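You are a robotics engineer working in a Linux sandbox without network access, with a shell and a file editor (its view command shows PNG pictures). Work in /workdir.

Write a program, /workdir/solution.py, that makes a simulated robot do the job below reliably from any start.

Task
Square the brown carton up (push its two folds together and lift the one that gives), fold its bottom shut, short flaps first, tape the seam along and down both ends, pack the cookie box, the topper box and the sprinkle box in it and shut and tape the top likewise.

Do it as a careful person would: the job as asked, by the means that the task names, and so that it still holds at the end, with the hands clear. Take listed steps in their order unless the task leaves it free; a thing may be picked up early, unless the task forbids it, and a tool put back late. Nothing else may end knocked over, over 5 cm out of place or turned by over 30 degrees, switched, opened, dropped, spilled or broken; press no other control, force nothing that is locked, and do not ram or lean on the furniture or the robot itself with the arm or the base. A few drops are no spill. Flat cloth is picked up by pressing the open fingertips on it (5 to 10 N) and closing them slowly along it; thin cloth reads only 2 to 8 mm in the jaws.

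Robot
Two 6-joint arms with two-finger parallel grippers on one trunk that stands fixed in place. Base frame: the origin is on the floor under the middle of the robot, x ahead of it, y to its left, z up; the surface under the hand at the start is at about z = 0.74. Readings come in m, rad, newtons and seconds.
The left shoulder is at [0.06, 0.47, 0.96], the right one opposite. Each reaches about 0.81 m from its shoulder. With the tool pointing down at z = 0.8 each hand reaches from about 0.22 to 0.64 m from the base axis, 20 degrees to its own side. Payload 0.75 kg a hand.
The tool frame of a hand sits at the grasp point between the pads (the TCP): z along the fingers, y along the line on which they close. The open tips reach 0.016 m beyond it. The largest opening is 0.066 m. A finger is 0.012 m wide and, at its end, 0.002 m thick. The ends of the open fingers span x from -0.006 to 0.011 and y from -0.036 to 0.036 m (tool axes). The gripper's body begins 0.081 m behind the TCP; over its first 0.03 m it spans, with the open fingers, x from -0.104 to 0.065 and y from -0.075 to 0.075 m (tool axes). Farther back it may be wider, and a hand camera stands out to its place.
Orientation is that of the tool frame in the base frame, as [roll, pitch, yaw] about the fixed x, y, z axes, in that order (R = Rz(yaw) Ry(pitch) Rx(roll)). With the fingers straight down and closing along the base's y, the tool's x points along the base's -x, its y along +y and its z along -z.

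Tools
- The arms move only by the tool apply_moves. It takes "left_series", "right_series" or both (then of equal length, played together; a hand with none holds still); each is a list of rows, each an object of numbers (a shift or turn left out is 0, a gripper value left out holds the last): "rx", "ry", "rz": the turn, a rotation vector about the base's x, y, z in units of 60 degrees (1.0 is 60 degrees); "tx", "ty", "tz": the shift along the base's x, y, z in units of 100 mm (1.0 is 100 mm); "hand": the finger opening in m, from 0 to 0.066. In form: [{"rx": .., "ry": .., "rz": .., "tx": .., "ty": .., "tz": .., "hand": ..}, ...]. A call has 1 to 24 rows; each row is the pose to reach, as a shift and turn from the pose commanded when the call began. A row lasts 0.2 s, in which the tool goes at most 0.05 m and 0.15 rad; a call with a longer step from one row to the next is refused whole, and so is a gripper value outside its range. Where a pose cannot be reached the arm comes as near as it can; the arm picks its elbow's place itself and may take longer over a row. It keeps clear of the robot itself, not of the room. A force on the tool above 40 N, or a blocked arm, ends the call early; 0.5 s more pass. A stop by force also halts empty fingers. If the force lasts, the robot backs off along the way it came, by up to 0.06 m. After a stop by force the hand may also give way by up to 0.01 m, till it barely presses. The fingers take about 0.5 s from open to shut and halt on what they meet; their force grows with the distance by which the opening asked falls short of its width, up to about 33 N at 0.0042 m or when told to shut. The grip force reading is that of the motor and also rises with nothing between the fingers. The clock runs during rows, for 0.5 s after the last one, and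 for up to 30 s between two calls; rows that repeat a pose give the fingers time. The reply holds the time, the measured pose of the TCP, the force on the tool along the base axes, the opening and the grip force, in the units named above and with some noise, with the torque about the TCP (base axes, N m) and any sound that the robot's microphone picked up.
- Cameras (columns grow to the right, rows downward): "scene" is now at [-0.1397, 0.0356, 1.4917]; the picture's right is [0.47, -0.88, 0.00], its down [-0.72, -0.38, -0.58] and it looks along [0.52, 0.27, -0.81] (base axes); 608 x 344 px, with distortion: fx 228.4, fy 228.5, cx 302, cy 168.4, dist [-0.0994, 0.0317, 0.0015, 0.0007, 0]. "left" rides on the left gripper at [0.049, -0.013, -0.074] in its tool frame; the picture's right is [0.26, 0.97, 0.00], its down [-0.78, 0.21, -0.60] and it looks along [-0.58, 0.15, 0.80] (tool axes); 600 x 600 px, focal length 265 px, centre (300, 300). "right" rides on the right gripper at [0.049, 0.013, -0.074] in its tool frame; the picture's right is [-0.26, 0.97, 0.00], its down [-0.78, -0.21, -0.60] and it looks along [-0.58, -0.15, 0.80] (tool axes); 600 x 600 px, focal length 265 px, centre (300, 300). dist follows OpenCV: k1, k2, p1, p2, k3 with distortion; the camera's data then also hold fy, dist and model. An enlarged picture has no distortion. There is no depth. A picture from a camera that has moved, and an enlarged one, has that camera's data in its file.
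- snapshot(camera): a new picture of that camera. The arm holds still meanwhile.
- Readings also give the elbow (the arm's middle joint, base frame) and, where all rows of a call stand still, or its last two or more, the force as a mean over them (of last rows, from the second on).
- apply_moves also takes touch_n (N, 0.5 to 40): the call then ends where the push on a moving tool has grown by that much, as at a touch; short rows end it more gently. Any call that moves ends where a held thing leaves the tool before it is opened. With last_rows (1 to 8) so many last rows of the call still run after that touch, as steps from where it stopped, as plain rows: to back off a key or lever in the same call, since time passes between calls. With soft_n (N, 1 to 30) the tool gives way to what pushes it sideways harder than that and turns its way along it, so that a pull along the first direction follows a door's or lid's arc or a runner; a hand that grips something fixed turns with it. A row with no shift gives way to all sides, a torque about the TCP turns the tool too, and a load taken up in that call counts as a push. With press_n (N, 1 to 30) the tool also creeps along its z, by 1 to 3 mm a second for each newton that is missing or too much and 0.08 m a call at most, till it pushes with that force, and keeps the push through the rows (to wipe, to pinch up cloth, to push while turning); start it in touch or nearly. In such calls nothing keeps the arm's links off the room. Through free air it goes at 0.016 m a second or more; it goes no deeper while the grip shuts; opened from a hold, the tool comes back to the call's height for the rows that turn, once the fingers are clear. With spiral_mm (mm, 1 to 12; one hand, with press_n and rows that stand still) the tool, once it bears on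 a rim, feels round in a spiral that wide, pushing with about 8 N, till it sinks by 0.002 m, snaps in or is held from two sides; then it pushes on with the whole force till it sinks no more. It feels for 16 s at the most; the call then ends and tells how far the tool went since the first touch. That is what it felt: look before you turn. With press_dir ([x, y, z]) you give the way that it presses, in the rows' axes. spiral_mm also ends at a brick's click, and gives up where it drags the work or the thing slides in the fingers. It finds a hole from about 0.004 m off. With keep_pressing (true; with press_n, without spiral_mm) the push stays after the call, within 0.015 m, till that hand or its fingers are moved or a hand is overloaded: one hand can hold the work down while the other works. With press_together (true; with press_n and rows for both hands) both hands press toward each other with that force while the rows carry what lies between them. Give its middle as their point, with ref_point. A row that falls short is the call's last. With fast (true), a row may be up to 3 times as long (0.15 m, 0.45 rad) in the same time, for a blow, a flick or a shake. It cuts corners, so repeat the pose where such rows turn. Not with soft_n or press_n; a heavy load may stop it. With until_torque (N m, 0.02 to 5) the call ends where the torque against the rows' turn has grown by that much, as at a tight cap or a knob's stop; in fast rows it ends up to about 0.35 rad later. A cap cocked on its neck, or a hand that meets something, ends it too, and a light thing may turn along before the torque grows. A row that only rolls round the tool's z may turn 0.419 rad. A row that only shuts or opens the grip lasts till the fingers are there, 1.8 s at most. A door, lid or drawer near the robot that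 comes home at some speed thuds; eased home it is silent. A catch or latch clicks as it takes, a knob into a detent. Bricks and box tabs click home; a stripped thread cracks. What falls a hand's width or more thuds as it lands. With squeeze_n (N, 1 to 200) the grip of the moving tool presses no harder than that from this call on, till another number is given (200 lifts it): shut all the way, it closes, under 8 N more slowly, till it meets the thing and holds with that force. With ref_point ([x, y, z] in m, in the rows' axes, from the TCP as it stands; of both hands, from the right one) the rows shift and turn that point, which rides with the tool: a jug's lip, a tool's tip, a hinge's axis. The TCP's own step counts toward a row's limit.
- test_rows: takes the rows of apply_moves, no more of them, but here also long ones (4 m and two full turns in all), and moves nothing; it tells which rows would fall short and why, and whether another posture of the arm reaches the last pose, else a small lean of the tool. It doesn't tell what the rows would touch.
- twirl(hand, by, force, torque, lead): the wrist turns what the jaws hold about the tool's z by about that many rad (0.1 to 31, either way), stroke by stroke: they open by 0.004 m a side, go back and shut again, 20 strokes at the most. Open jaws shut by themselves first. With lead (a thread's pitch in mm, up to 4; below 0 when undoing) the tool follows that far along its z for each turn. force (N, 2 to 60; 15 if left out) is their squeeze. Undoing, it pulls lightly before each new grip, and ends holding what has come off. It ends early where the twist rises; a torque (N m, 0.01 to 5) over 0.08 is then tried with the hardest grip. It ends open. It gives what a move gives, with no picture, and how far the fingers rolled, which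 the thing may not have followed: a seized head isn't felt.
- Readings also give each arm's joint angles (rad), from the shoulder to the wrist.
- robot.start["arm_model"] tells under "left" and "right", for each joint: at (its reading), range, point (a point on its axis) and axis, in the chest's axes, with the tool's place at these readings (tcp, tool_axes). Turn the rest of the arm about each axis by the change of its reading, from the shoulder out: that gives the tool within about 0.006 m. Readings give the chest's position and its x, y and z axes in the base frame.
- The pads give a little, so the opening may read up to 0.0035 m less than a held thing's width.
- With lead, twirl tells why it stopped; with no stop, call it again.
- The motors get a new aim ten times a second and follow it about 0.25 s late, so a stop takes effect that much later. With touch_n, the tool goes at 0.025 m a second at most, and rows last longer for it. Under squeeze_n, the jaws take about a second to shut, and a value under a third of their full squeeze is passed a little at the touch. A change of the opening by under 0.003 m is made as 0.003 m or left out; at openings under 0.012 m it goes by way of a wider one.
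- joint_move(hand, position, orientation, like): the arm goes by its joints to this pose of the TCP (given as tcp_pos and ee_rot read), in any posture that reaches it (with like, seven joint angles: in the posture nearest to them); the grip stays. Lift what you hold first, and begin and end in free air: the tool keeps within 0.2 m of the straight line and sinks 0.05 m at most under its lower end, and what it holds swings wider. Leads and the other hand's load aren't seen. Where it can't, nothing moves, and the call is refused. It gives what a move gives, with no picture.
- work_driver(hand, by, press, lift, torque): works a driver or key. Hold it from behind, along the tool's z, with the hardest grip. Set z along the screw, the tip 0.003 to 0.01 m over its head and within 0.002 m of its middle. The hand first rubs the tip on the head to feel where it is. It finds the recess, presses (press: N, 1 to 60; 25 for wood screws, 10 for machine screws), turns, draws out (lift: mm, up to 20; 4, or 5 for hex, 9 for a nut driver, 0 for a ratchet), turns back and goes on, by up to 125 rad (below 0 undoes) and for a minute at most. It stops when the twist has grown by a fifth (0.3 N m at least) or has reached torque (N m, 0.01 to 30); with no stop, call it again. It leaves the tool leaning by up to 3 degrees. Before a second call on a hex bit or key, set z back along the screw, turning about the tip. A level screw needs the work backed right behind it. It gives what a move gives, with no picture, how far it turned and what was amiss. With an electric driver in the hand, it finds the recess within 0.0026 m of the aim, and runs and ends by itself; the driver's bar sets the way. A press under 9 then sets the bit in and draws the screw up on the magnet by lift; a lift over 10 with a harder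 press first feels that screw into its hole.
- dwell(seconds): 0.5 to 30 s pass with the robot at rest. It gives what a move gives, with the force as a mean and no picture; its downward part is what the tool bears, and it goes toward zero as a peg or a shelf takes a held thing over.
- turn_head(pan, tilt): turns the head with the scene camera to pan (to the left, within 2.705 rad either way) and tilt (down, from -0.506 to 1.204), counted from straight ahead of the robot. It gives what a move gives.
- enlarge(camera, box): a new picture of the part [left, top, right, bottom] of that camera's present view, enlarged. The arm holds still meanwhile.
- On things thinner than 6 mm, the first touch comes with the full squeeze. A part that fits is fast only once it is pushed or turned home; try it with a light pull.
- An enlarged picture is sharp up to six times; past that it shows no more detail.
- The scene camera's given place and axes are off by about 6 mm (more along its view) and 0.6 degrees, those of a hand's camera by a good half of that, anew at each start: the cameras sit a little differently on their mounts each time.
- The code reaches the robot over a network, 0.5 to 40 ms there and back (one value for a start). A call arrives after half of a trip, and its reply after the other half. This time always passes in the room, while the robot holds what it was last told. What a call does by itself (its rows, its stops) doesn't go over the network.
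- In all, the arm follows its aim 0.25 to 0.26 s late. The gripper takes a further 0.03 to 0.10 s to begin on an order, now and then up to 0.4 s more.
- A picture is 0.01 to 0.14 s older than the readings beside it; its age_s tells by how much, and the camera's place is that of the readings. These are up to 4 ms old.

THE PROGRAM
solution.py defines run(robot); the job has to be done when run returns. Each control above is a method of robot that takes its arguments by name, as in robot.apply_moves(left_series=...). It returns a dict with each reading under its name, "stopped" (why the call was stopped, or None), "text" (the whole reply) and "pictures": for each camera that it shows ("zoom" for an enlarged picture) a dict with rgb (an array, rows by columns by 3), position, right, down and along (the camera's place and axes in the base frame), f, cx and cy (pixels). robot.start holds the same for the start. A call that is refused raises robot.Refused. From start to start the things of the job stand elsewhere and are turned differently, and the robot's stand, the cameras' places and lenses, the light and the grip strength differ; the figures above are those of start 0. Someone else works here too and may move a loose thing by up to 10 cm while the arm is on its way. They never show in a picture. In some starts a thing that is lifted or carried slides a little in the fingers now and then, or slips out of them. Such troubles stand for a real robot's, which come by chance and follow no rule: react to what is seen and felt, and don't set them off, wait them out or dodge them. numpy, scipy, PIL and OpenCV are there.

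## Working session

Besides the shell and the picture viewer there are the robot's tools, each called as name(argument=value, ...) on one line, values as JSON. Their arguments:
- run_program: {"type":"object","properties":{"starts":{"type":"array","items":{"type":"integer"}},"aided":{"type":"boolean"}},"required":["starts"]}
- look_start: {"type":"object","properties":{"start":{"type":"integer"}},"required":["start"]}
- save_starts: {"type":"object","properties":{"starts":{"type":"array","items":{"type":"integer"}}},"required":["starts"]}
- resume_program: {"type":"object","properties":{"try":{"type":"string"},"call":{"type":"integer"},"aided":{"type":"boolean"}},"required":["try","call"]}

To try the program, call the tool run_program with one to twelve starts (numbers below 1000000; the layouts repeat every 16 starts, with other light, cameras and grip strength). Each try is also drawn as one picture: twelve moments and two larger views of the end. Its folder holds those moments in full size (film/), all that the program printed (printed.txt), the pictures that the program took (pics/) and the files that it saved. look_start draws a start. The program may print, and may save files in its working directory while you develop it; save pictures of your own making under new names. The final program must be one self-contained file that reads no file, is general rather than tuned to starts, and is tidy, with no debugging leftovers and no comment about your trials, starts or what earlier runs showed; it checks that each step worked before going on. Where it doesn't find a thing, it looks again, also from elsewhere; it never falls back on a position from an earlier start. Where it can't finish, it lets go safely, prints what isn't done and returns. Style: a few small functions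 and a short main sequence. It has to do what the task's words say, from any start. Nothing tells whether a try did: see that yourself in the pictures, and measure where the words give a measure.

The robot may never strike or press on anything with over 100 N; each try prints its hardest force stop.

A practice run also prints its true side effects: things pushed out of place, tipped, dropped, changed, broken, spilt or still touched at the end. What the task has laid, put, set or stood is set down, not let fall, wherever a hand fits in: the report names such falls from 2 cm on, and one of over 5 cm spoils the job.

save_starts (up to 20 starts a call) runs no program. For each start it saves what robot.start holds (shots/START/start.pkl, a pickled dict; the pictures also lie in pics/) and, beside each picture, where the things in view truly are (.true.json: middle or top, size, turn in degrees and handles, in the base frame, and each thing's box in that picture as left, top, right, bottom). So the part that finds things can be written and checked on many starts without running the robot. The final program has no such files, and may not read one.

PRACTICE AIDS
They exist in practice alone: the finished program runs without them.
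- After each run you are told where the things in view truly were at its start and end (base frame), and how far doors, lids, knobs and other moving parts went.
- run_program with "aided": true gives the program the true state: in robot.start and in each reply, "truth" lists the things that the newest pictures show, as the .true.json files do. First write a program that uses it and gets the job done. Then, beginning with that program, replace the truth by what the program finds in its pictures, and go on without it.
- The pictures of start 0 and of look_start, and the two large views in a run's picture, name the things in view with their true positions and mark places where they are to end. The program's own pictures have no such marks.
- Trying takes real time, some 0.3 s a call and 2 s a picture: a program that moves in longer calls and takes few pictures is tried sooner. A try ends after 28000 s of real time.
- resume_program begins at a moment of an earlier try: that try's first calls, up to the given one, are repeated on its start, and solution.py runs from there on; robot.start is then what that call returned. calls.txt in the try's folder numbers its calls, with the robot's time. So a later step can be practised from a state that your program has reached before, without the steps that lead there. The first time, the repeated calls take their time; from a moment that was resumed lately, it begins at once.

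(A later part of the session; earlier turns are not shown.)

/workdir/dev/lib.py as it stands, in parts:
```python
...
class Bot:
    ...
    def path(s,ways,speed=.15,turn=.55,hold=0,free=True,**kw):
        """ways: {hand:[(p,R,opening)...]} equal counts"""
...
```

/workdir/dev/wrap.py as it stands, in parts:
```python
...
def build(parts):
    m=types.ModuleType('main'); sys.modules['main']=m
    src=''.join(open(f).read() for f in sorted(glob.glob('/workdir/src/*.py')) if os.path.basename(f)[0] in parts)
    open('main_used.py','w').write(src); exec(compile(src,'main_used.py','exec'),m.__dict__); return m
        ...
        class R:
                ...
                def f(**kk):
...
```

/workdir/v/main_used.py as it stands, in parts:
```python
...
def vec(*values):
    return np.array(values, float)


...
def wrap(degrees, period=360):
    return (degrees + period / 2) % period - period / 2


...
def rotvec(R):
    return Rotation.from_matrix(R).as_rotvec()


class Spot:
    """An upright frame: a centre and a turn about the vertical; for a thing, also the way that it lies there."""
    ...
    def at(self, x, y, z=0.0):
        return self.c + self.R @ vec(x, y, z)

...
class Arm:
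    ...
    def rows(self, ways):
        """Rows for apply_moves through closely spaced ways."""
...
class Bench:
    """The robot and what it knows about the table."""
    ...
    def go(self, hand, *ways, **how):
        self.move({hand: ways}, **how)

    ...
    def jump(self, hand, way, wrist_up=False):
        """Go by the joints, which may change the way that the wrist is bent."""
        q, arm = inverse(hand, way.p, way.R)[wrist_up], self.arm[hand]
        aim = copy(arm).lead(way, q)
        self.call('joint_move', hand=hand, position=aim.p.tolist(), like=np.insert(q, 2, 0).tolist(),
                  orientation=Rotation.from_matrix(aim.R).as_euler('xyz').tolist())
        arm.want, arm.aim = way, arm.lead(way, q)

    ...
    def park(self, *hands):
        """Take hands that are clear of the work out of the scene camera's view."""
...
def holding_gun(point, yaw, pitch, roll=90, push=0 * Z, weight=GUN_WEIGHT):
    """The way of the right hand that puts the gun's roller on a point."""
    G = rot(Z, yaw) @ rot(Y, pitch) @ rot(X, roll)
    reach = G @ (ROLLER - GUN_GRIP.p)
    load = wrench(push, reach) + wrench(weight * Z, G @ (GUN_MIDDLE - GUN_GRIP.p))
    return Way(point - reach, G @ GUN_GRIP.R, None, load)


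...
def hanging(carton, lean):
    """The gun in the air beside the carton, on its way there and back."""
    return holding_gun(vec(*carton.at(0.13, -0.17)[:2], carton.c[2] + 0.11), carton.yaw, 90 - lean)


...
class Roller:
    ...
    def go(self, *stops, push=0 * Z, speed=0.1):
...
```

```bash
cd /workdir; cat src/f_top.py src/g_main.py; cat dev/wrap.py; cat dev/build.py; cat dev/ed.py; cat dev/sol_mix.py dev/sol_main.py
```

```text
# ---------------------------------------------------------------- turning over and packing

def lay_on_end(b, carton):
    """Lift the carton between two fingertips near one end, so that it swings round, and lower it on the other end."""
    def finger(hand, along, height, angle, squeeze=0.0, gap=0.0):
        side = SIDE[hand]
        R = rot(X, side * 12) @ rot(Y, angle + 180 * (side < 0)) @ rot(X, -side * 90)
        point = carton.at(along, side * (HALF_WIDTH + 0.002 + gap), TABLE + height - carton.c[2])
        return tip(point, carton.R @ R @ DOWN, 0, carton.R @ vec(0, -side * squeeze, 0))

    def play(*stops, **how):
        b.both(lambda hand: [finger(hand, *stop) for stop in stops], **how)

    for hand in SIDE:
        b.jump(hand, finger(hand, -0.06, 0.19, 0, gap=0.06), wrist_up=hand == 'right')
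    play((-0.06, 0.12, 0, 0, 0.03))
    play((-0.06, 0.12, 0), (-0.06, 0.12, 0, 11), speed=0.05, touching=True)
    note(b, 'squeezed')
    play((-0.04, 0.19, 25, 11), (0.0, 0.25, 55, 11), speed=0.1, touching=True)
    note(b, 'lifted')
    play((0.03, 0.25, 100, 11), speed=0.1, touching=True)
    note(b, 'rolled')
    play((0.04, 0.2, 92, 11), (0.04, 0.173, 90, 11), (0.04, 0.165, 90, 5), speed=0.06, touching=True)
    note(b, 'lowered')
    play((0.04, 0.165, 90, 0, 0.03), (0.04, 0.27, 70, 0, 0.09))
    b.park()
    b.at['carton'] = Spot(vec(*carton.at(0.04, 0)[:2], ON_END), carton.yaw)


def stand_on_bottom(b, carton):
    """Take the carton, which lies on its end, by a long flap and stand it on its taped bottom."""
    goal = packing_place(b)
    swing = ((0.1, ON_END + 0.02, 5), (0.5, ON_END + 0.035, 35), (0.9, ON_END, 65), (1, ON_BOTTOM + 0.02, 90))
    tip_up(b, carton, {'right': vec(-0.105, -HALF_WIDTH, 0)}, swing, goal)
    b.at['carton'] = goal


def splay_long_flaps(b):
    """Bend both long flaps outwards, so that a hand gets down into the carton. The left one is pinched, which steadies it."""
    sight = bring(b, 'upright', packing_place(b), 0.025 + 0.02 * b.tries, 7 + 5 * b.tries)
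    carton, start = sight.spot, sight.flaps[0] if sight.flaps[0] < -12 else 0

    def finger(angle, rho=0.055, off=-0.007, effort=0.0):
        return tip(on_flap(carton, -Y, angle, rho, off), leaning(carton, -Y, 10 - angle / 8) @ rot(Z, 90), 0,
                   effort * crease_push(carton, -Y, angle, rho))

    def pinched(angle):
        return pinching(carton, 'left', min(start, angle * 0.85), push=crease_push(carton, Y, angle, 0.058))

    pinch(b, 'left', pinched(0))
    b.go('right', Way(finger(0, 0.13, 0.05).p, carton.R @ DOWN, 0), finger(0, 0.105, -0.02))
    b.go('right', finger(0, 0.055, -0.02), speed=0.1)
    note(b, 'inside')
    angles = (0, -10, -20, -35, -50, -65, -80, -95)
    b.move({'left': [pinched(angle) for angle in angles], 'right': [finger(angle, effort=1) for angle in angles]},
           speed=0.07, hold=15, touching=True)
    note(b, 'splayed')
    b.move({'left': [pinching(carton, 'left', angle) for angle in (-65, -50)], 'right': [finger(-65), finger(-45, 0.06, -0.02)]},
           speed=0.1, touching=True)
    unpinch(b, 'left')
    b.go('right', finger(-35, 0.13, -0.02))
    b.lift(0.08, 'left')
    b.park()
    b.splay = 45
    if max(find_carton(b, 'upright').flaps) > -28:
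        raise Trouble('a long flap does not stay out')


# For each box: its place along the carton, what it stands on, and how the hand leans to keep off the near flap.
FLOOR = -0.042
SLOTS = {'cookie box': (-0.048, 0, 15), 'topper box': (0.02, 0, 0), 'sprinkle box': (-0.042, 0.038, 12)}
GRIP_DEPTH = 0.003


def pick_up(b, name):
    def grasping(box):
        R = reaching(hand, box.c) @ rot(Z, -wrap(box.yaw - heading(box.c - SHOULDER[hand]), 180))
        return Way(box.c + Z * (BOXES[name][2] / 2 - GRIP_DEPTH), R, OPEN)

    hand = nearer_hand(b.at[name].c)
    b.go(hand, *[moved(grasping(b.at[name]), up * Z) for up in (0.13, 0.05)])
    if not (box := close_look(b, hand, name)):
        raise Trouble(f'the {name} is no longer where it was')
    grasp = grasping(box)
    R = grasp.R
    b.go(hand, moved(grasp, -0.03 * R[:, 2]))
    b.go(hand, moved(grasp, -0.011 * R[:, 2]), speed=0.05, touching=True)
    note(b, 'astride')
    if b.arm[hand].lag()[2] < -0.005:
        raise Trouble(f'a finger meets the top of the {name}')
    b.go(hand, grasp, speed=0.05, touching=True)
    b.grip(hand, 0, 15)
    note(b, 'gripped')
    if abs(b.arm[hand].gap() - BOXES[name][1] + 0.001) > 0.005:
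        raise Trouble(f'the {name} is not between the fingers')
    b.put_down = lambda: (b.lift(0.1, hand), b.go(hand, *[moved(grasp, up * Z, 0) for up in (0.2, 0.02, 0.001)], touching=True)), hand
    b.go(hand, moved(b.arm[hand].want, 0.06 * Z), Way(box.c + 0.21 * Z - 0.08 * unit(box.c - SHOULDER[hand]) * vec(1, 1, 0),
                                                      outward(hand, box.c)))
    return hand


def over_carton(b, hand, x, y, z, lean=0, gap=None):
    carton = b.at['carton']
    return Way(carton.at(x, SIDE[hand] * y, z), carton.R @ rot(Y, lean) @ rot(Z, -90 * SIDE[hand]) @ DOWN, gap)


def put_in(b, hand, name):
    (along, base, lean), (_, width, height) = SLOTS[name], BOXES[name]

    def over(x, y, bottom, lean=0):
        way = over_carton(b, hand, x, y, bottom + height / 2, lean)
        return moved(way, -way.R[:, 2] * (height / 2 - GRIP_DEPTH))

    b.go(hand, over(0, 0.2, 0.125), over(0, 0.08, 0.125), over(0, 0.012, 0.075))
    note(b, 'over')
    rest = FLOOR + base + width / 2 * sin(lean)
    b.go(hand, over(along / 3, 0, 0.06), over(along / 2, 0, rest + 0.035, lean / 2), over(along, 0, rest + 0.012, lean), speed=0.1)
    b.put_down = None
    b.go(hand, over(along, 0, rest - 0.001, lean), speed=0.04, touching=True)
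    note(b, 'set down')
    b.grip(hand, min(OPEN, width + 0.012))
    b.go(hand, over(along + 0.03 * sin(lean), 0, rest + 0.03, lean), speed=0.12)


def is_packed(b, hand, name):
    """Look into the carton with a hand that is in it or parked."""
    if b.arm[hand].want.p[2] > 1:
        b.go(hand, over_carton(b, hand, 0, 0.09, 0.16, gap=OPEN))
    b.go(hand, over_carton(b, hand, 0, 0.02, 0.11), speed=0.12)
    packed = seen_inside(b, hand, name)
    b.go(hand, over_carton(b, hand, 0, 0.09, 0.16))
    b.park(hand)
    return packed


def pack(b, name):
    find_carton(b, 'upright')
    if not (b.tries and is_packed(b, 'left', name)):
        find(b, name)
        make_room(b, [name], [(b.at['carton'], PACKING_ROOM)], PICKING_REACH)
        hand = pick_up(b, name)
        put_in(b, hand, name)
        if not is_packed(b, hand, name):
            raise Trouble(f'the {name} is not seen in the carton')
    del b.at[name]


def shut_top(b):
    """Fold the short flaps; the far one is bent far in so that it stays, the near one is held till a long flap covers it."""
    carton = find_carton(b, 'upright').spot

    def finger(hand, angle, rho, lean, off=0.008, effort=0.0):
        out = -SIDE[hand] * X
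        sideways = np.interp(angle, (20, 80), (40, 25)) if hand == 'right' else -25
        R = carton.R @ rot(Y, -SIDE[hand] * lean) @ rot(X, sideways) @ DOWN
        return tip(on_flap(carton, out, angle, rho, off, 0.025), R, 0, effort * crease_push(carton, out, angle, rho))

    b.both(lambda hand: [finger(hand, 0, 0.105, 2, 0.03), finger(hand, 0, 0.05, 10, 0.026)])
    b.both(lambda hand: [finger(hand, angle, 0.05, 12, 0.008 - angle / 25000, 1) for angle in (0, 10, 20, 35, 50, 65, 80, 95)],
           speed=0.07, touching=True)
    note(b, 'short shut')
    b.go('left', b.arm['left'].want._replace(load=wrench(-8 * Z, 0 * Z)), touching=True)
    b.braced('right', finger('right', 115, 0.043, 8, 0.005, 1), finger('right', 138, 0.038, 5, 0.007, 1),
             finger('right', 160, 0.034, 4, 0.008, 1.3), speed=0.06)
    b.call('dwell', seconds=8)
    note(b, 'far tucked')
    b.expect_near(0.025, 'a short flap does not go down')
    b.braced('right', finger('right', 130, 0.035, 5), finger('right', 90, 0.045, 5, 0.02), finger('right', 90, 0.05, 0, 0.09))
    note(b, 'far free')
    fold_long_flap(b, carton, 'right', HOLD_AT + 0.04, -60)
    b.go('left', moved(b.arm['left'].want, 0.02 * Z), moved(b.arm['left'].want, carton.R @ vec(0, 0.04, 0.1)))
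    fold_long_flap(b, carton, 'left', HOLD_AT, -60)
    take_over(b, carton)


def slide_shut(b):
    """Slide the carton, its flaps held shut, to where the gun gets down both ends although it stands low."""
    goal = Spot(vec(0.498, max(-0.045, b.gun_home.c[1] + 0.21), ON_BOTTOM), -44)
    for _ in range(4):
        carton = find_carton(b, 'top shut').spot
        if carton.near(goal, 0.009, 3):
            return
        hold_shut(b, carton)
        held = {'left': b.arm['left'].want, 'right': on_long_flap(carton, 'right', 0.07, push=-8 * Z)}

        def sliding(hand, share, effort=0.45):
            way, spot = held[hand], carton.toward(goal, share)
            local = (way.p - carton.c) @ carton.R
            pull = effort * (2 - way.load[2]) * unit(goal.at(*local) - way.p)
            return Way(spot.at(*local), spot.R @ carton.R.T @ way.R, way.gap, way.load + wrench(pull, 0 * Z))

        b.go('right', moved(held['right'], carton.R @ vec(0, -0.04, 0.08)), moved(held['right'], 0.015 * Z))
        b.go('right', held['right'], speed=0.06, touching=True)
        b.both(lambda hand: [sliding(hand, share) for share in (0, 0.25, 0.5, 0.75, 1)] + [sliding(hand, 1, 0)],
               speed=0.06, touching=True)
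        note(b, 'slid')
        b.go('right', moved(b.arm['right'].want, 0.015 * Z), moved(b.arm['right'].want, goal.R @ vec(0, -0.04, 0.08)))
        b.park('right')
    raise Trouble('the carton does not slide to where it is taped')


# ---------------------------------------------------------------- the job

def let_go(b):
    """Put down what is still carried, open the fingers and take the hands away, but for one that holds the flaps shut."""
    if b.put_down and any(b.arm[hand].gap() > 0.001 for hand in b.put_down[1:]):
        b.put_down[0]()
    b.put_down = None
    hands = ['right'] if b.holding else list(SIDE)
    for hand in hands:
        if b.arm[hand].gap() > 0.001:
            b.grip(hand, min(OPEN, b.arm[hand].gap() + 0.014))
    for height, hand in product((0.05, 0.2), hands):
        b.lift(np.clip(1.0 - b.arm[hand].want.p[2], 0, height), hand)
    b.park(*hands)


def attempt(b, step, *arguments):
    """Try a step till it works, and tell whether it did."""
    for b.tries in range(5):
        try:
            if b.tries:
                let_go(b)
            step(b, *arguments)
            return True
        except (Trouble, b.robot.Refused) as trouble:
            print('Trouble:', trouble)
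            note(b, 'trouble')
    return False


JOB = (
    ('find the things', survey),
    ('square the carton up', open_carton),
    ('stand it bottom up', turn_carton, stand_on_flaps, 'tube', 'open'),
    ('fold the short bottom flaps', tuck_bottom_flaps),
    ('fold the long bottom flaps', shut_bottom),
    ('tape the bottom', seal, 'bottom shut'),
    ('put the gun down', tidy_gun),
    ('lay the carton on its end', turn_carton, lay_on_end, 'bottom shut', 'on end'),
    ('stand it on its bottom', turn_carton, stand_on_bottom, 'on end', 'upright'),
    ('spread the long top flaps', splay_long_flaps),
    *[(f'pack the {name}', pack, name) for name in BOXES],
    ('fold the top flaps', shut_top),
    ('slide the carton out', slide_shut),
    ('tape the top', seal, 'top shut'),
    ('put the gun back', tidy_gun),
)


def run(robot):
    b = Bench(robot)
    for number, (_, *step) in enumerate(JOB):
        if not attempt(b, *step):
            b.holding = False
            attempt(b, let_go)
            print('Not done:', '; '.join(what for what, *_ in JOB[number:]))
            return
    print('The carton is packed and taped.')
"""dev wrapper: builds the program from src/, with truth stubs, checkpoints and logs"""
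import os,re,glob,pickle,time,types,sys,json,traceback
import numpy as np
np.set_printoptions(precision=3,suppress=True,linewidth=170)
def build(parts):
    m=types.ModuleType('main'); sys.modules['main']=m
    src=''.join(open(f).read() for f in sorted(glob.glob('/workdir/src/*.py')) if os.path.basename(f)[0] in parts)
    open('main_used.py','w').write(src); exec(compile(src,'main_used.py','exec'),m.__dict__); return m
def startno(): return int(re.search(r'start(\d+)',os.getcwd()).group(1))
G=types.SimpleNamespace(L={},pic='zoom',n=0,truth={},t0=time.time(),last=None,k=0,cam=None)
def T(): return G.truth
def hook(m):
    orig=m.Bench.call
    def call(b,tool,**k):
        class R:
            def __getattr__(s,name):
                def f(**kk):
                    r=getattr(real,name)(**kk); G.n+=1; G.last=r if 'clock' in r else G.last
                    if 'truth' in r:
                        G.now={t['name'].replace('brown carton','c'):t for t in r['truth']}; G.truth.update(G.now)
                    odd={a:v for a,v in r.items() if not a.startswith(('left_','right_','chest','head')) and a not in('truth','pictures','stopped','text','clock') and 'allow a turn' not in a and 'stop' not in a}
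                    if odd.get('heard') in('rip',): odd.pop('heard')
                    if (odd or r['stopped']) and name not in('enlarge','snapshot'): print('  !!',G.n,str(r['stopped'])[:120],str(odd)[:260])
                    if name in('enlarge','snapshot'):
                        G.pic,pic=list(r['pictures'].items())[0]
                        pickle.dump(dict(pic=pic,truth=G.now if 'truth' in r else {},tag=G.tag,read={a:v for a,v in G.last.items() if a.startswith(('left_','right_'))},args=kk,mount={k:v.copy() for k,v in b.mount.items()},off={h:a.offset.copy() for h,a in b.arm.items()},at={n:(x.c,x.yaw) for n,x in b.at.items()}),open(f'see/{G.n:03d}_{G.tag}_{G.pic[0]}.pkl','wb'))
                    return r
                return f
        real=b.robot; b.robot=R()
        try: return orig(b,tool,**k)
        finally: b.robot=real
    lead=m.Arm.lead
    def lead2(a,way,q=None):
        r=lead(a,way,q); q=a.q; w=np.linalg.norm(way.p-m.WRIST*way.R[:,2]-m.SHOULDER[a.hand]); ey=.47-.3059*np.sin(q[1]+.1974)*np.sin(q[0])
        bad='elbow %.3f'%ey if a.hand=='left' and ey>.53 else 'wrist %.3f'%w if w>.585 else 'limit %s'%q if min((q-m.JOINT_RANGE[:,0]).min(),(m.JOINT_RANGE[:,1]-q).min())<.02 else 'sing %s'%q if abs(q[4])<.2 else None
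        if bad and G.warn!=(G.n,a.hand): G.warn=G.n,a.hand; print('  ??',G.n+1,a.hand,bad,way.p)
        return r
    m.Arm.lead=lead2; G.warn=0
    m.Bench.call=call; G.tag='x'; G.now={}
    m.note=lambda b,tag,*a: note(m,b,tag,*a); m.seen=lambda b,*a: seen(m,b,*a)
def cframe():
    """centre and axes (right->left wall, front->back, bottom->top)"""
    from scipy.spatial.transform import Rotation as Rot
    A=np.array; mm=[];t=[]; N=G.now; th=90
    for k in('left','right','back'):
        if f'c {k} wall' in N: th=N[f'c {k} wall']['now']; th=180-th if k=='back' else th
    d=A([-np.cos(np.radians(th)),np.sin(np.radians(th)),0])
    W={'front':-.0765*d,'back':.0765*d,'left':A([.1115,0,0]),'right':A([-.1115,0,0])}
    for k,p in W.items():
        for e,s in(('bottom',-1),('top',1)):
            f=N.get(f'c {k} {e} flap')
            if f: mm.append(p+A([0,0,s*(.048 if k in('front','back') else .0445)])); t.append(f['pivot'])
        f=N.get(f'c {k} wall')
        if f: mm.append(p); t.append(f['centre'])
    if len(t)<3: return None
    mm=A(mm);t=A(t); r,e=Rot.align_vectors(t-t.mean(0),mm-mm.mean(0))
    return t.mean(0)-r.apply(mm.mean(0)),r.as_matrix(),th
def true_gun(m,b):
    from scipy.spatial.transform import Rotation as Rot
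    t=G.truth['red tape gun']; R=b.arm['right'].pose().R; c=np.array(t['centre']); v=c-t['handles'][0]
    return c,Rot.align_vectors([m.unit(v),-R[:,1]],[m.unit(m.vec(.0934,.017,0)),m.Y],weights=[1,1])[0].as_matrix()
def note(m,b,tag,extra=''):
    o=f'[{G.n} {G.last["clock"]:.0f}s] {tag}:'
    o+=' '+' '.join(sorted(k[2].upper()*(k[2:6]=='back')+k[2]*(k[2:6]!='back')+k.split()[2][0]+'%.0f'%t['now'] for k,t in G.now.items() if 'now' in t and abs(t['now'])>.7))
    f=cframe()
    if f: o+=f' c={np.round(f[0]*1000).astype(int)} y{(m.heading(f[1][:,1])+45)%180-135:.0f} t{np.degrees(np.arccos(min(1,abs(f[1][2,2])))):.0f}'
    for h,a in b.arm.items():
        if abs(a.want.p[1])<.399 or a.want.p[2]<1.03: o+=f' {h[0]}{np.round(a.lag()*1000).astype(int)}w{a.gap()*1000:.0f}'
    if tag in('astride','gripped'):
        for n in m.BOXES:
            for h,a in b.arm.items():
                if n in G.now and np.linalg.norm(a.pose().p-G.now[n]['centre'])<.05: o+=f" {n[:3]}{np.round((G.now[n]['centre']-a.pose().p)@a.pose().R*1000,1)}"
    if tag in('over','set down','upright','far free') and f:
        k=true_carton(m,b.at['carton'])
        for n in m.BOXES:
            if n in G.now: p=(np.array(G.now[n]['centre'])-k.c)@k.R*1000; o+=f' {n[:3]}{np.round(p).astype(int)}' if abs(p[1])<80 else ''
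    if hasattr(extra,'stop') and 'red tape gun' not in G.truth: r=extra; extra=''; o=f'[{G.n}] {tag} {np.round(r.stop*(1000,1000,1)).astype(int)} lag{np.round(r.lag()*1000).astype(int)} sh{np.round(r.shift*1000).astype(int)} {b.heard[:9]}'
    if hasattr(extra,'stop'):
        r=extra; c,G_=true_gun(m,b); f=cframe(); r.carton=b.at['carton']; k=true_carton(m,r.carton); p=(c+G_@m.ROLLER-k.c)@k.R*1000; a=b.arm['right']; tq=np.dot(a.reading['right_wrist_torque'],k.R[:,1])
        o=f'[{G.n}] {tag} {np.round(r.stop*(1000,1000,1)).astype(int)} true{np.round(p).astype(int)} cant{np.round(np.degrees(G_[:,2]@k.R)[[0,2]]).astype(int)} lag{np.round(r.lag()*1000).astype(int)} sh{np.round(r.shift*1000).astype(int)}{r.aside*1000:+.0f} Tq{tq:.2f} w{a.gap()*1000:.1f} c{np.round((k.c-r.carton.c)*1000).astype(int)}{k.yaw-r.carton.yaw:.0f} {b.heard[:9]} g{np.round((np.array(G.truth['red tape gun']['handles'][0])-a.pose().p)@a.pose().R*1000).astype(int)}'; extra=''
    print(re.sub(r'\[ +','[',re.sub(' +',' ',o)),extra)
def true_carton(m,old):
    f=cframe()
    if f is None: return old
    return m.Spot(f[0],old.yaw+m.wrap(m.heading(f[1][:,0])-old.yaw,180))
def zoom(m,b,P,half,tag):
    G.tag=tag
    if G.cam is None: G.cam=b.call('snapshot',camera='scene')['pictures']['scene']
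    c=G.cam; d=P-c['position']; z=d@c['along']; x,y=d@c['right']/z,d@c['down']/z; r2=x*x+y*y; g=1+c['dist'][0]*r2+c['dist'][1]*r2*r2
    u,v=c['cx']+c['f']*x*g,c['cy']+c['f']*y*g; h=half*c['f']/z; H,W=c['rgb'].shape[:2]; w=h*W/H
    return b.call('enlarge',camera='scene',box=[int(max(0,u-w)),int(max(0,v-h)),int(min(W,u+w)),int(min(H,v+h))])
def wrist(m,b,h,tag): G.tag=tag; return b.call('snapshot',camera=h)
def true_flat(m):
    i=G.truth['c inside']; a=i['yaw']; c=m.vec(*i['top'])+m.rot(m.Z,a+90)@m.vec(.0415,-.075,0); return m.Spot(m.vec(c[0],c[1],.74),a+90)
def seen(m,b,name,v,q):
    I=lambda x:str(np.round(np.array(x)*1000).astype(int)); t=G.truth; o=None
    if name=='calibration': o='cam%s%s L%s R%s miss%s'%(np.degrees(v[:3]).round(1),I(v[3:6]),np.degrees(v[6:11]).round(1),np.degrees(v[12:17]).round(1),I([np.linalg.norm(x) for x in q]))
    elif name=='tip': o=I(v)
    elif name=='roll': o='%.1f q%.2f'%(v,q)
    elif name=='tape': o=str(np.round(v*100).astype(int))
    elif name=='inside': o='%.3f'%v
    elif name=='roller':
        o='%s %.0f %.0f q%.2f'%(I(v[:2]),v[2],v[3],q)
        if 'red tape gun' in t: c,G_=true_gun(m,b); o='err%s '%I((np.append(v[:2],0)-c-G_@m.ROLLER)[:2]@b.at['carton'].R[:2,:2])+o[o.index(']')+1:]
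    elif name=='carton':
        f=cframe(); o='%s %s %.0f skew%.0f fl%.0f,%.0f q%.2f'%(v.state,I(v.spot.c[:2]),v.spot.yaw,v.skew,*v.flaps,q)
        if f: o+=' err%s%.1f'%(I((v.spot.c-f[0])[:2]),m.wrap(v.spot.yaw-m.heading(f[1][:,0] if v.state!='on end' else f[1][:,1]),90))
    else:
        o='%s%.0f%s q%.2f'%(I(v[:2]),v[2],['','B','E'][v[3]],q)
        if t:
            k=true_flat(m) if name=='flat' else t['red tape gun' if name=='gun' else name]; k=k if name=='flat' else m.Spot(k['centre'],k['yaw'])
            e=m.vec(*v[:2])-k.c[:2]; a=m.wrap(v[2]-k.yaw,360 if name=='gun' else 180); o+=' err%s%.1f'%(I(e@k.R[:2,:2]),a)
            old=G.L.get(name); G.L[name]=k
            if old and old.near(k,.002,1) and G.pic=='zoom' and np.linalg.norm(e)<.01 and abs(a)<5 and q>.75: return
    print(re.sub(r'\[ +','[',re.sub(' +',' ',f'  see[{G.n}] {name[:6]}{"" if G.pic=="zoom" else "@"+G.pic} {o}')))
    if name=='carton' and G.now: note(m,b,v.state)
def play(robot,m,steps,stop=None):
    os.makedirs('st',exist_ok=True); os.makedirs('see',exist_ok=True); out=sys.stdout; sys.stdout=open('log.txt','w',buffering=1)
    b=m.Bench(robot); G.last=robot.start; first=0
    G.now={t['name'].replace('brown carton','c'):t for t in robot.start.get('truth',[])}; G.truth.update(G.now)
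    key=lambda r:(round(r['clock'],1),tuple(np.round(r['left_tcp_pos'],2)),tuple(np.round(r['right_tcp_pos'],2)))
    if robot.start['clock']>0:
        best=None
        for f in sorted(glob.glob(f'/workdir/runs/*_start{startno()}/st/*.ck')):
            if os.getcwd() in f: continue
            d=pickle.load(open(f,'rb'))
            e=abs(d['key'][0]-robot.start['clock'])+20*np.abs(np.subtract(d['key'][1:],key(robot.start)[1:])).sum()
            if best is None or e<=best[0]: best=e,f,d
        e,f,d=best; print('resumed',f[14:],'%.2f'%e)
        b.__dict__.update(d['b']); G.n=d['n']; G.truth={**d['truth'],**G.now}; G.cam=d['cam']
        for a in b.arm.values(): a.reading=robot.start
        first=[s[0] for s in steps].index(d['next']) if d['next'] in [s[0] for s in steps] else 0
    def save(name):
        st={k:v for k,v in b.__dict__.items() if k not in('robot','put_down')}
        for a in b.arm.values(): a.reading={k:v for k,v in a.reading.items() if k not in('pictures','truth','text')}
        r=st.get('r')
        if r: r.b=None
        pickle.dump(dict(b=st,n=G.n,truth=G.truth,cam=G.cam,next=name,key=key(G.last)),open(f'st/{G.n:03d}_{name}.ck','wb'))
    for name,f in steps[first:]:
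        save(name); G.tag=name
        if name==stop: print('stop before',name,'call',G.n); break
        print(f'== {name} call {G.n} t={G.last["clock"]:.0f} rt={time.time()-G.t0:.0f}')
        try: f(b)
        except Exception as e:
            print('FAILED',name,repr(e)[:200],[f'{x.name}:{x.lineno}' for x in traceback.extract_tb(e.__traceback__)][1:5]); note(m,b,'fail')
            try: G.tag='fail'; m.scene_view(b,m.vec(.4,.03,.82),.22)
            except Exception: pass
            break
    sys.stdout=out; L=open('log.txt').read().splitlines(); print('\n'.join([l[:110] for l in L if l.startswith(('FAIL','stop b','Trouble','Not done'))][-6:]),'rt',int(time.time()-G.t0))
    return b
"""writes the final self-contained file"""
import glob,re,sys,ast
src=''.join(open(f).read() for f in sorted(glob.glob('/workdir/src/*.py')))
out=[l for l in src.split('\n') if not re.match(r'\s*(note|seen)\(',l)]
s='\n'.join(out)
s=re.sub(r'JOINT_RANGE = .*\n.*\n','',s)
ast.parse(s)
open(sys.argv[1] if len(sys.argv)>1 else '/workdir/solution.py','w').write(s); print(len(s.split('\n')),'lines')
def sub(f,a,b):
    f='/workdir/'+f; s=open(f).read(); assert s.count(a)==1,(a,s.count(a)); open(f,'w').write(s.replace(a,b))
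def cut(f,a,b,new):
    """replace from the start of a up to (not including) b"""
    f='/workdir/'+f; s=open(f).read(); assert s.count(a)==1,(a,s.count(a)); i=s.index(a); j=s.index(b,i+1) if b else len(s); open(f,'w').write(s[:i]+new+s[j:])
import sys; sys.path.insert(0,'/workdir/dev')
import wrap,warnings
warnings.filterwarnings('ignore')
DROP=(55,59)
def run(robot):
    import sol_main,sol_drop
    (sol_drop if wrap.startno() in DROP else sol_main).run(robot)
import sys; sys.path.insert(0,'/workdir/dev')
import wrap
STOP='end'
NAMES='survey open stand tuck shut tape gun flip upright splay cookie topper sprinkle shut2 slide tape2 gun2'.split()
def run(robot):
    m=wrap.build('abcdefg'); wrap.hook(m)
    def att(f,*a):
        def g(b):
            if not m.attempt(b,f,*a): b.holding=False; m.attempt(b,m.let_go); raise m.Trouble('gave up')
        return g
    wrap.play(robot,m,[(n,att(*s[1:])) for n,s in zip(NAMES,m.JOB)]+[('end',None)],STOP)
```

```bash
cd /workdir; cat runs/063_start43/solution.py; cat dev/dry1.py; grep -n "near top\|see.*tape\|^==" runs/069_start49/log.txt | cut -c1-170 | head -40
```

```text
import sys; sys.path.insert(0,'/workdir/dev')
import wrap,re,numpy as np
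def run(robot):
    m=wrap.build('abcdefg'); m.note=lambda *a:None
    b=m.Bench(robot); b.park()
    c=m.Spot(m.vec(.503,-.065,.79),-42)
    b.jump('right',m.hanging(c,30),wrist_up=True)
    b.go('right',m.holding_gun(c.at(-.1,0,.1),-42,30),m.holding_gun(c.at(-.14,0,.1),-42,10))
    a=b.arm['right']; out=open('probe.txt','w'); first=True
    for yaw,cy,lean,roll in ((-42,-.065,80,90),(-42,-.065,74,90),(-42,-.065,88,90),(-55,-.065,80,90),(-42,-.065,80,82),(-42,-.065,80,98),(-42,0,80,90)):
        line=[]
        for cx in (.46,.48,.50,.52,.54,.56):
            c=m.Spot(m.vec(cx,cy,.79),yaw); rows=[]; zs=np.linspace(.07,-.045,24); ws=[]
            for z in zs:
                w=m.holding_gun(c.at(-m.OUTSIDE,0,z),yaw+4,90-lean,roll); ws.append(w)
                v=[*(w.p-a.aim.p)*10,*m.rotvec(w.R@a.aim.R.T)/np.radians(60)]
                rows.append(dict(zip(('tx','ty','tz','rx','ry','rz'),map(float,v))))
            r=robot.test_rows(right_series=rows)
            if first: out.write(r['text'][:1500]+'\n'); first=False
            k=re.findall(r'row (\d+)',r['text']); k=min(map(int,k)) if k else 25
            w=ws[min(k,24)-1]; wr=w.p-m.WRIST*w.R[:,2]
            line.append('%d:z%.0f(w%.0f,%.0f)'%(cx*1000,zs[min(k,24)-1]*1000,wr[0]*1000,wr[2]*1000))
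        print(yaw,cy,lean,roll,' '.join(line))
    c=m.Spot(m.vec(.46,-.065,.79),-42)
    b.go('right',m.holding_gun(c.at(-.14,0,.08),-42,10))
    r=robot.apply_moves(right_series=[dict(tz=-.2*k) for k in range(1,6)]); out.write(r['text']+'\n'); print(r['right_tcp_pos'],a.aim.p)
    r=robot.apply_moves(right_series=[dict(tz=0)]*2); out.write(r['text']+'\n'); print(r['right_tcp_pos'])
    r=robot.apply_moves(right_series=[dict(tz=.2*k) for k in range(1,6)]); print(r['right_tcp_pos'])
from dry import *
def top(b):
    return m.Spot(m.vec(.498,max(-0.045,b.gun_home.c[1]+.21),.79),-44)
def seal(b): W.gap['g']=.022; b.bare=list(m.TAPING); m.seal(b,'x'); W.gap.clear()
cases('splay',m.packing_place,m.splay_long_flaps)
def st(b): b.splay=45; m.shut_top(b)
cases('shut_top',m.packing_place,st)
cases('shut_bottom',m.work_place,m.shut_bottom,.012)
cases('tape',m.work_place,seal,.012)
cases('tape2',top,seal,.007,3)
report()
1:== survey call 0 t=0 rt=0
12:== open call 21 t=28 rt=58
35:== stand call 56 t=90 rt=223
43:== tuck call 66 t=107 rt=268
47:== shut call 72 t=128 rt=322
56:== tape call 93 t=170 rt=458
78:[138] near top [-127 62 8] true[-128 -2 53] cant[0 1] lag[0 2 8] sh[-4 -9 3]+2 Tq0.17 w21.8 c[3 -3 0]0 g[-49 -1 -5] 
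90: see[172] tape@right [12 12 12 12]
91: see[172] tape@right [0 3 16 17 16 16 16 16 16 17 17 17 17 16 16 16 16 17 16 15 15 16 16 17]
92: see[172] tape@right [13 13 12 10]
109:[203] near top [-127 62 8] true[-127 3 54] cant[0 2] lag[-2 1 7] sh[-5 -5 2]+4 Tq0.14 w21.8 c[3 -2 0]0 g[-50 -1 -4] 
113: see[216] tape@right [12 12 12 12]
114: see[216] tape@right [0 14 17 17 16 17 16 17 16 16 16 17 16 16 16 16 16 16 16 16 16 16 16 17]
115: see[216] tape@right [15 15 14 15]
132:[248] near top [-127 62 8] true[-129 -1 51] cant[0 2] lag[0 5 10] sh[-4 -6 1]+6 Tq0.13 w21.8 c[4 0 0]0 rip g[-51 -1 -5] 
136: see[261] tape@right [13 13 13 13]
137: see[261] tape@right [17 17 16 17 16 16 16 16 16 16 17 17 17 16 16 16 16 16 16 16 15 17 16 16]
138: see[261] tape@right [15 14 14 15]
139:== gun call 261 t=438 rt=1439
141:== flip call 262 t=438 rt=1441
150:== upright call 274 t=463 rt=1519
157:== splay call 284 t=489 rt=1596
164:== cookie call 298 t=517 rt=1680
173:== topper call 316 t=548 rt=1754
182:== sprinkle call 334 t=578 rt=1828
191:== shut2 call 352 t=603 rt=1887
201:== slide call 369 t=650 rt=2056
207:== tape2 call 377 t=663 rt=2108
229:[423] near top [-127 62 8] true[-125 -4 54] cant[2 -2] lag[0 1 9] sh[-7 -15 3]-0 Tq0.19 w21.8 c[-3 -1 0]-1 rip g[-50 -2 -9] 
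245: see[461] tape@right [14 14 14 14]
246: see[461] tape@right [16 16 16 16 16 16 17 17 17 16 17 17 16 17 16 16 16 17 16 16 16 16 16 16]
247: see[461] tape@right [11 10 10 10]
248:== gun2 call 461 t=788 rt=2569
```

```bash
cd /workdir; sed -n 56,138p runs/069_start49/log.txt | cut -c1-175; cat dev/dry.py
```

```text
== tape call 93 t=170 rt=458
 see[94] carton bottom shut [379 13] -27 skew1 fl0,0 q0.99 err[0 2]0.1
[94 170s] bottom shut: Bb90 Bw88 fb90 lb94 lw92 rb94 rw92 c=[379 11 864] y-28 t0 l[-2 2 -2]w60 
[102 183s] gun gripped: Bb90 Bw89 fb90 ft1 lb94 lw91 rb94 rw91 c=[379 11 864] y-27 t0 l[2 4 -2]w60 r[1 0 0]w22 
[103 186s] reared: Bb90 Bw89 fb90 ft1 lb94 lw91 rb94 rw91 c=[379 11 864] y-27 t0 l[2 4 -2]w60 r[3 2 4]w22 
 see[110] roller err[-2 -3] 1 -1 q0.75
[110] felt top [85 62 -35] true[87 -39 64] cant[-1 -1] lag[-2 0 -2] sh[0 0 5]-45 Tq0.41 w21.8 c[3 -3 0]0 g[-51 1 -8] 
[116] bear [125 2 -52] true[124 4 12] cant[0 -1] lag[1 -1 -10] sh[2 -1 5]+0 Tq-0.71 w21.8 c[3 -3 0]0 rip g[-52 2 -8] 
[117] bear [125 30 -52] true[124 0 32] cant[0 0] lag[2 0 -3] sh[1 -1 5]-1 Tq-0.75 w22.1 c[3 -3 0]0 g[-52 2 -7] 
  !! 118 None {'heard': 'rip, rip'}
[118] far top [119 102 -49] true[89 8 107] cant[3 0] lag[31 -8 -11] sh[0 -1 5]-0 Tq-0.13 w22.4 c[3 -1 0]0 rip, rip g[-51 4 -7] 
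 see[125] roller err[0 2] -2 2 q0.71
[125] felt top [85 62 0] true[87 7 62] cant[0 -2] lag[-2 -1 -3] sh[0 -1 4]+0 Tq0.18 w21.8 c[3 -3 0]0 g[-50 2 -9] 
[127] bear [85 62 0] true[86 -3 62] cant[0 -1] lag[-4 1 1] sh[-4 -9 4]+0 Tq0.19 w21.8 c[3 -3 0]0 g[-50 2 -8] 
[128] far edge [119 62 0] true[122 -6 51] cant[-1 1] lag[-7 5 11] sh[-4 -9 4]+1 Tq0.04 w21.8 c[3 -3 0]0 rip g[-50 2 -8] 
[130] bear [90 62 0] true[85 -3 61] cant[0 -1] lag[0 1 0] sh[-4 -9 4]+1 Tq0.42 w21.8 c[3 -3 0]0 rip g[-50 2 -7] 
[131] bear [60 62 0] true[66 -6 62] cant[-1 0] lag[-10 5 0] sh[-4 -9 4]+1 Tq0.13 w21.8 c[3 -3 0]0 rip g[-50 2 -8] 
[132] bear [30 62 0] true[37 -3 62] cant[-1 0] lag[-11 5 0] sh[-4 -9 3]+5 Tq0.11 w21.8 c[3 -3 0]0 rip g[-51 1 -7] 
[133] bear [-3 62 0] true[4 -3 62] cant[-1 0] lag[-11 4 0] sh[-4 -9 3]+5 Tq0.13 w21.8 c[3 -3 0]0 rip g[-49 1 -7] 
[135] bear [-30 62 8] true[-25 -3 61] cant[-1 0] lag[-7 5 1] sh[-4 -9 3]+4 Tq-0.03 w21.8 c[3 -3 0]0 rip g[-50 1 -6] 
[136] bear [-60 62 8] true[-56 -3 61] cant[-1 0] lag[-6 6 0] sh[-4 -9 3]+5 Tq-0.03 w21.8 c[3 -3 0]0 rip g[-50 1 -6] 
[137] bear [-90 62 8] true[-88 3 61] cant[0 0] lag[-3 2 0] sh[-4 -9 3]+6 Tq0.08 w21.8 c[3 -3 0]0 rip g[-49 0 -6] 
[138] near top [-127 62 8] true[-128 -2 53] cant[0 1] lag[0 2 8] sh[-4 -9 3]+2 Tq0.17 w21.8 c[3 -3 0]0 g[-49 -1 -5] 
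 see[145] roller err[4 5] 3 2 q0.79
[145] felt top [-90 62 80] true[-93 -1 60] cant[5 0] lag[1 0 -2] sh[-4 -9 -5]+0 Tq-0.47 w21.8 c[1 -3 0]0 g[-48 4 -5] 
  !! 151 None {'heard': 'snap, rip'}
[153] bear [-125 28 80] true[-126 2 28] cant[0 0] lag[-1 -1 -5] sh[-6 -6 -5]+0 Tq0.71 w21.8 c[1 -3 0]0 g[-48 3 -4] 
[154] near edge [-125 56 80] true[-112 -3 58] cant[-1 0] lag[-15 0 -8] sh[-5 -6 -5]-1 Tq-0.04 w22.1 c[1 -3 0]0 rip g[-49 3 -2] 
[156] bear [-125 28 80] true[-126 -4 21] cant[0 1] lag[-1 0 2] sh[-5 -6 -5]-1 Tq0.64 w21.8 c[1 -3 0]0 rip g[-49 3 -2] 
[157] bear [-125 4 80] true[-126 -2 7] cant[-1 0] lag[0 -2 -7] sh[-4 -6 -5]+0 Tq0.43 w21.8 c[1 -3 0]0 rip g[-48 2 -3] 
  !! 159 None {'heard': 'snap'}
[159] cut [-137 10 32] true[-130 -5 1] cant[0 1] lag[-8 2 2] sh[-4 -6 -5]-2 Tq0.57 w21.8 c[1 -3 0]0 snap g[-49 0 -4] 
 see[168] carton bottom shut [379 14] -27 skew3 fl0,-0 q0.98 err[0 1]0.3
[168 283s] bottom shut: Bb91 Bw90 lb95 lw90 c=[380 13 864] y-27 t0 
 see[172] tape@right [12 12 12 12]
 see[172] tape@right [0 3 16 17 16 16 16 16 16 17 17 17 17 16 16 16 16 17 16 15 15 16 16 17]
 see[172] tape@right [13 13 12 10]
 see[173] carton bottom shut [380 14] -27 skew2 fl0,-0 q0.98 err[0 1]0.1
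[173 290s] bottom shut: Bb91 Bw90 fb90 lb95 lw90 c=[380 12 864] y-27 t0 
 see[176] gun [477 -273]8 q0.95 err[6 -1]-0.8
[182 305s] gun gripped: Bb91 Bt-1 Bw90 fb90 ft3 lb95 lw90 rb94 rw90 c=[380 9 864] y-27 t0 l[4 -1 -1]w60 r[2 -3 -1]w23 
[183 308s] reared: Bb91 Bt-1 Bw90 fb90 ft3 lb95 lw90 rb94 rw90 c=[380 8 864] y-27 t0 l[4 -1 -1]w60 r[0 2 5]w22 
 see[190] roller err[0 -1] -3 -0 q0.71
[190] felt top [85 62 0] true[85 11 62] cant[0 -1] lag[2 0 -3] sh[0 0 3]+0 Tq0.17 w21.8 c[2 -3 0]0 rip g[-51 2 -7] 
[192] bear [85 62 0] true[85 -1 62] cant[0 0] lag[-5 1 0] sh[-5 -5 3]+0 Tq0.19 w21.8 c[2 -3 0]0 g[-51 2 -6] 
[193] far edge [119 62 0] true[122 -5 50] cant[-1 2] lag[-9 4 11] sh[-5 -5 2]+1 Tq0.05 w21.8 c[2 -3 0]0 rip g[-51 2 -6] 
[195] bear [90 62 0] true[88 -1 62] cant[0 1] lag[-3 0 0] sh[-5 -5 2]+1 Tq0.46 w21.8 c[2 -3 0]0 rip g[-51 1 -6] 
[196] bear [60 62 0] true[65 -6 62] cant[-1 1] lag[-10 4 0] sh[-5 -5 2]+0 Tq0.13 w21.8 c[2 -3 0]0 rip g[-51 2 -5] 
[197] bear [30 62 0] true[37 0 62] cant[-1 1] lag[-12 4 0] sh[-5 -5 2]+4 Tq0.11 w21.8 c[2 -3 0]0 rip g[-50 1 -5] 
[198] bear [-3 62 0] true[6 0 62] cant[-1 1] lag[-13 3 0] sh[-5 -5 2]+4 Tq0.13 w21.8 c[2 -3 0]0 rip g[-51 1 -5] 
[200] bear [-30 62 8] true[-26 -2 61] cant[-1 1] lag[-7 3 0] sh[-5 -5 2]+3 Tq0.02 w21.8 c[3 -2 0]0 rip g[-50 0 -4] 
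[201] bear [-60 62 8] true[-53 0 61] cant[-1 1] lag[-8 2 0] sh[-5 -5 2]+3 Tq-0.03 w21.8 c[3 -2 0]0 rip g[-51 1 -4] 
[202] bear [-90 62 8] true[-84 -2 61] cant[-1 1] lag[-8 4 0] sh[-5 -5 2]+2 Tq-0.02 w21.8 c[3 -2 0]0 rip g[-50 0 -4] 
[203] near top [-127 62 8] true[-127 3 54] cant[0 2] lag[-2 1 7] sh[-5 -5 2]+4 Tq0.14 w21.8 c[3 -2 0]0 g[-50 -1 -4] 
  !! 205 None {'heard': 'snap'}
 see[212] carton bottom shut [382 11] -27 skew2 fl0,0 q0.97 err[1 1]-0.3
[212 356s] bottom shut: Bb91 Bw90 fb90 lb95 lw90 c=[381 9 864] y-26 t0 
 see[216] tape@right [12 12 12 12]
 see[216] tape@right [0 14 17 17 16 17 16 17 16 16 16 17 16 16 16 16 16 16 16 16 16 16 16 17]
 see[216] tape@right [15 15 14 15]
 see[217] carton bottom shut [381 11] -26 skew3 fl0,-0 q0.97 err[0 2]-0.0
[217 363s] bottom shut: Bb91 Bw90 fb90 lb95 lw90 c=[381 9 864] y-26 t0 
 see[220] gun [475 -273]7 q0.95 err[5 -1]-0.7
[226 378s] gun gripped: Bb91 Bt-2 Bw90 fb90 ft4 lb95 lw90 rb95 rw90 c=[381 5 864] y-27 t0 l[6 -1 -1]w60 r[0 -2 1]w23 
[227 381s] reared: Bb91 Bt-2 Bw90 fb90 ft4 lb95 lw90 rb95 rw90 c=[381 5 864] y-27 t0 l[6 -1 -1]w60 r[1 4 4]w22 
 see[235] roller err[0 0] -2 1 q0.71
[235] felt top [85 62 0] true[92 11 62] cant[0 -1] lag[-6 1 -3] sh[0 0 2]+0 Tq0.16 w21.8 c[3 -3 0]0 rip g[-51 3 -8] 
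[237] bear [85 62 0] true[88 -3 62] cant[0 0] lag[-7 3 1] sh[-4 -6 2]+0 Tq0.16 w21.8 c[3 -3 0]-0 rip g[-51 2 -8] 
[238] far edge [119 62 0] true[123 -7 50] cant[0 2] lag[-8 5 12] sh[-4 -6 1]+3 Tq0.03 w21.8 c[3 -3 0]-0 g[-52 2 -7] 
[240] bear [90 62 0] true[87 -1 62] cant[0 0] lag[-2 1 1] sh[-4 -6 1]+3 Tq0.54 w21.8 c[3 -3 0]0 rip g[-52 1 -7] 
[241] bear [60 62 0] true[66 -7 62] cant[-1 1] lag[-11 5 0] sh[-4 -6 1]+1 Tq0.10 w21.8 c[3 -3 0]0 rip g[-52 2 -7] 
[242] bear [30 62 0] true[35 -4 61] cant[-1 1] lag[-10 5 0] sh[-4 -6 1]+5 Tq0.15 w21.8 c[3 -3 0]0 rip g[-52 1 -7] 
[243] bear [-3 62 0] true[3 -1 62] cant[-1 1] lag[-10 4 0] sh[-4 -6 1]+5 Tq0.14 w21.8 c[3 -3 0]0 rip g[-52 1 -7] 
[245] bear [-30 62 8] true[-27 -5 61] cant[-1 1] lag[-6 6 0] sh[-4 -6 1]+4 Tq0.05 w21.8 c[4 0 0]0 rip g[-51 0 -6] 
[246] bear [-60 62 8] true[-56 -5 61] cant[-1 1] lag[-7 6 0] sh[-4 -6 1]+6 Tq-0.01 w21.8 c[4 0 0]0 rip g[-52 1 -6] 
[247] bear [-90 62 8] true[-85 -5 61] cant[-1 1] lag[-8 6 0] sh[-4 -6 1]+6 Tq-0.02 w21.8 c[4 0 0]0 rip g[-51 -1 -6] 
[248] near top [-127 62 8] true[-129 -1 51] cant[0 2] lag[0 5 10] sh[-4 -6 1]+6 Tq0.13 w21.8 c[4 0 0]0 rip g[-51 -1 -5] 
  !! 250 None {'heard': 'snap'}
 see[257] carton bottom shut [384 8] -26 skew2 fl0,0 q0.96 err[1 1]0.3
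[257 430s] bottom shut: Bb91 Bw90 fb90 lb95 lw90 c=[383 7 864] y-26 t0 
 see[261] tape@right [13 13 13 13]
 see[261] tape@right [17 17 16 17 16 16 16 16 16 16 17 17 17 16 16 16 16 16 16 16 15 17 16 16]
 see[261] tape@right [15 14 14 15]
"""kinematic dry run of steps over a range of places: worst wrist reach, elbow, joint limits, keep-out"""
import sys,os,types,itertools; sys.path.insert(0,'/workdir/dev')
import numpy as np,wrap
os.chdir('/tmp'); m=wrap.build('abcdefg'); np.set_printoptions(precision=3,suppress=True,linewidth=170)
JR=np.array([[-3.054, 3.054], [-1.815, 1.2217], [0.035, 3.107],[-3.054, 3.054], [-1.8326, 2.199], [-3.054, 3.054]])
m.note=lambda b,t,*a: setattr(W,'tag',t); m.seen=lambda *a:None
W=types.SimpleNamespace(worst={},tag='',case=None,gap={})
def rec(k,v,way):
    key=(W.step,k)
    if v>W.worst.get(key,(-9,))[0]: W.worst[key]=(v,W.tag,W.case,way.p)
lead=m.Arm.lead
def lead2(a,way,q=None):
    r=lead(a,way,q); q=a.q; h=a.hand[0]; wr=way.p-m.WRIST*way.R[:,2]
    rec(h+' wrist',np.linalg.norm(wr-m.SHOULDER[a.hand])-.585,way)
    if h=='l': rec('l elbow',.47-.3059*np.sin(q[1]+.1974)*np.sin(q[0])-.53,way)
    rec(h+' limit',.03-min((q-JR[:,0]).min(),(JR[:,1]-q).min()),way); rec(h+' sing',.2-abs(q[4]),way)
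    wr=r.p-m.WRIST*r.R[:,2]; rec(h+' wristlow',np.interp(wr[0],(.17,.19,.21,.23,.26),(.865,.85,.835,.825,.7))-wr[2],way)
    for s in(-1,1):
        p=r.p+r.R@m.vec(0,s*.075,-.097); rec(h+' rail',min(.2-p[0],.83-p[2]),way); rec(h+' railtable',.79-(way.p+way.R@m.vec(0,s*.075,-.097))[2],way)
    return r
m.Arm.lead=lead2; m.Arm.pose=lambda a:a.want; m.Arm.gap=lambda a:W.gap.get('g',.003)
m.Bench.call=lambda b,*a,**k:{}; m.Bench.expect_near=lambda *a:None
def reset(a):
    a.want=a.aim=m.Way(m.vec(.3,.4*m.SIDE[a.hand],1.04),m.DOWN); a.q=m.inverse(a.hand,a.want.p,a.want.R)[0]; a.sense=np.zeros(6)
m.Arm.reset=reset
def bench(edge,gun):
    b=m.Bench(types.SimpleNamespace(start={})); b.edge=edge; b.gun_home=b.at['gun']=m.Spot(m.vec(gun[0],gun[1],.769),gun[2]); b.gun_out=False; b.rips=9; return b
def report():
    for k,v in sorted(W.worst.items()):
        if v[0]>-.004: print(k,'%.3f'%v[0],*v[1:])
m.find_carton=lambda b,*s:m.Sight(s[0],b.at['carton'],0,(-b.splay,-b.splay),1)
m.bring=lambda b,s,*a:m.find_carton(b,s)
m.find=lambda b,n:b.at[n]; m.close_look=lambda b,h,n:b.at[n]; m.seen_inside=lambda *a:True; m.scene_view=m.hand_view=lambda *a:None; m.shows_tape=lambda *a:True
m.find_roller=lambda b,p,G:(p+b.at['carton'].R@m.vec(.009*(G[2,0]>-.5),0,0),G)
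def feel(r,push,gap): r.stop[:2]+=gap*m.unit(push)[::2]; r.go(r.stop,push=push)
m.Roller.feel=feel
LAY=[(.212,(.415,-.276,-1)),(.3,(.54,-.333,7)),(.24,(.539,-.26,26)),(.216,(.412,-.208,0)),(.29,(.45,-.21,10))]
def cases(step,place,f,d=.015,a=4):
    for (edge,gun),(dx,dy,da) in itertools.product(LAY,((0,0,0),(d,d,a),(d,d,-a),(-d,d,0),(-d,-d,a),(d,-d,0))):
        b=bench(edge,gun); p=place(b); b.at['carton']=m.Spot(p.c+m.vec(dx,dy,0),p.yaw+da); W.step,W.tag,W.case=step,'',(edge,gun[1],dx,dy,da); f(b)
```

```bash
cd /workdir; cat > solution.py <<'EOF'
import sys; sys.path.insert(0,'/workdir/dev')
import wrap,re,numpy as np
def run(robot):
    m=wrap.build('abcdefg'); m.note=lambda *a:None
    b=m.Bench(robot); b.park()
    c=m.Spot(m.vec(.503,-.065,.79),-42)
    b.jump('right',m.hanging(c,30),wrist_up=True)
    b.go('right',m.holding_gun(c.at(-.1,0,.1),-42,30),m.holding_gun(c.at(-.14,0,.1),-42,10))
    a=b.arm['right']
    for lean,roll in ((80,90),(74,90),(86,80),(86,76),(86,72),(90,72)):
        line=[]
        for yaw,cx,cy,off in ((-44,.498,-.045,0),(-44,.498,-.045,.02),(-36,.49,-.045,0),(-36,.49,-.045,.02),(-36,.49,0,.02),(-30,.48,-.045,.02)):
            c=m.Spot(m.vec(cx,cy,.79),yaw); rows=[]; zs=np.linspace(.06,-.032,24); ws=[]
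            for z in zs:
                w=m.holding_gun(c.at(-m.OUTSIDE-off,0,z),yaw+4,90-lean,roll); ws.append(w)
                v=[*(w.p-a.aim.p)*10,*m.rotvec(w.R@a.aim.R.T)/np.radians(60)]
                rows.append(dict(zip(('tx','ty','tz','rx','ry','rz'),map(float,v))))
            r=robot.test_rows(right_series=rows)
            k=re.findall(r'row (\d+)',r['text']); k=min(map(int,k)) if k else 25
            w=ws[min(k,24)-1]; wr=w.p-m.WRIST*w.R[:,2]
            line.append('z%.0f(w%.0f,%.0f,%.0f)'%(zs[min(k,24)-1]*1000,*wr*1000))
        print(lean,roll,' '.join(line))
EOF
```

```text
(no output)
```

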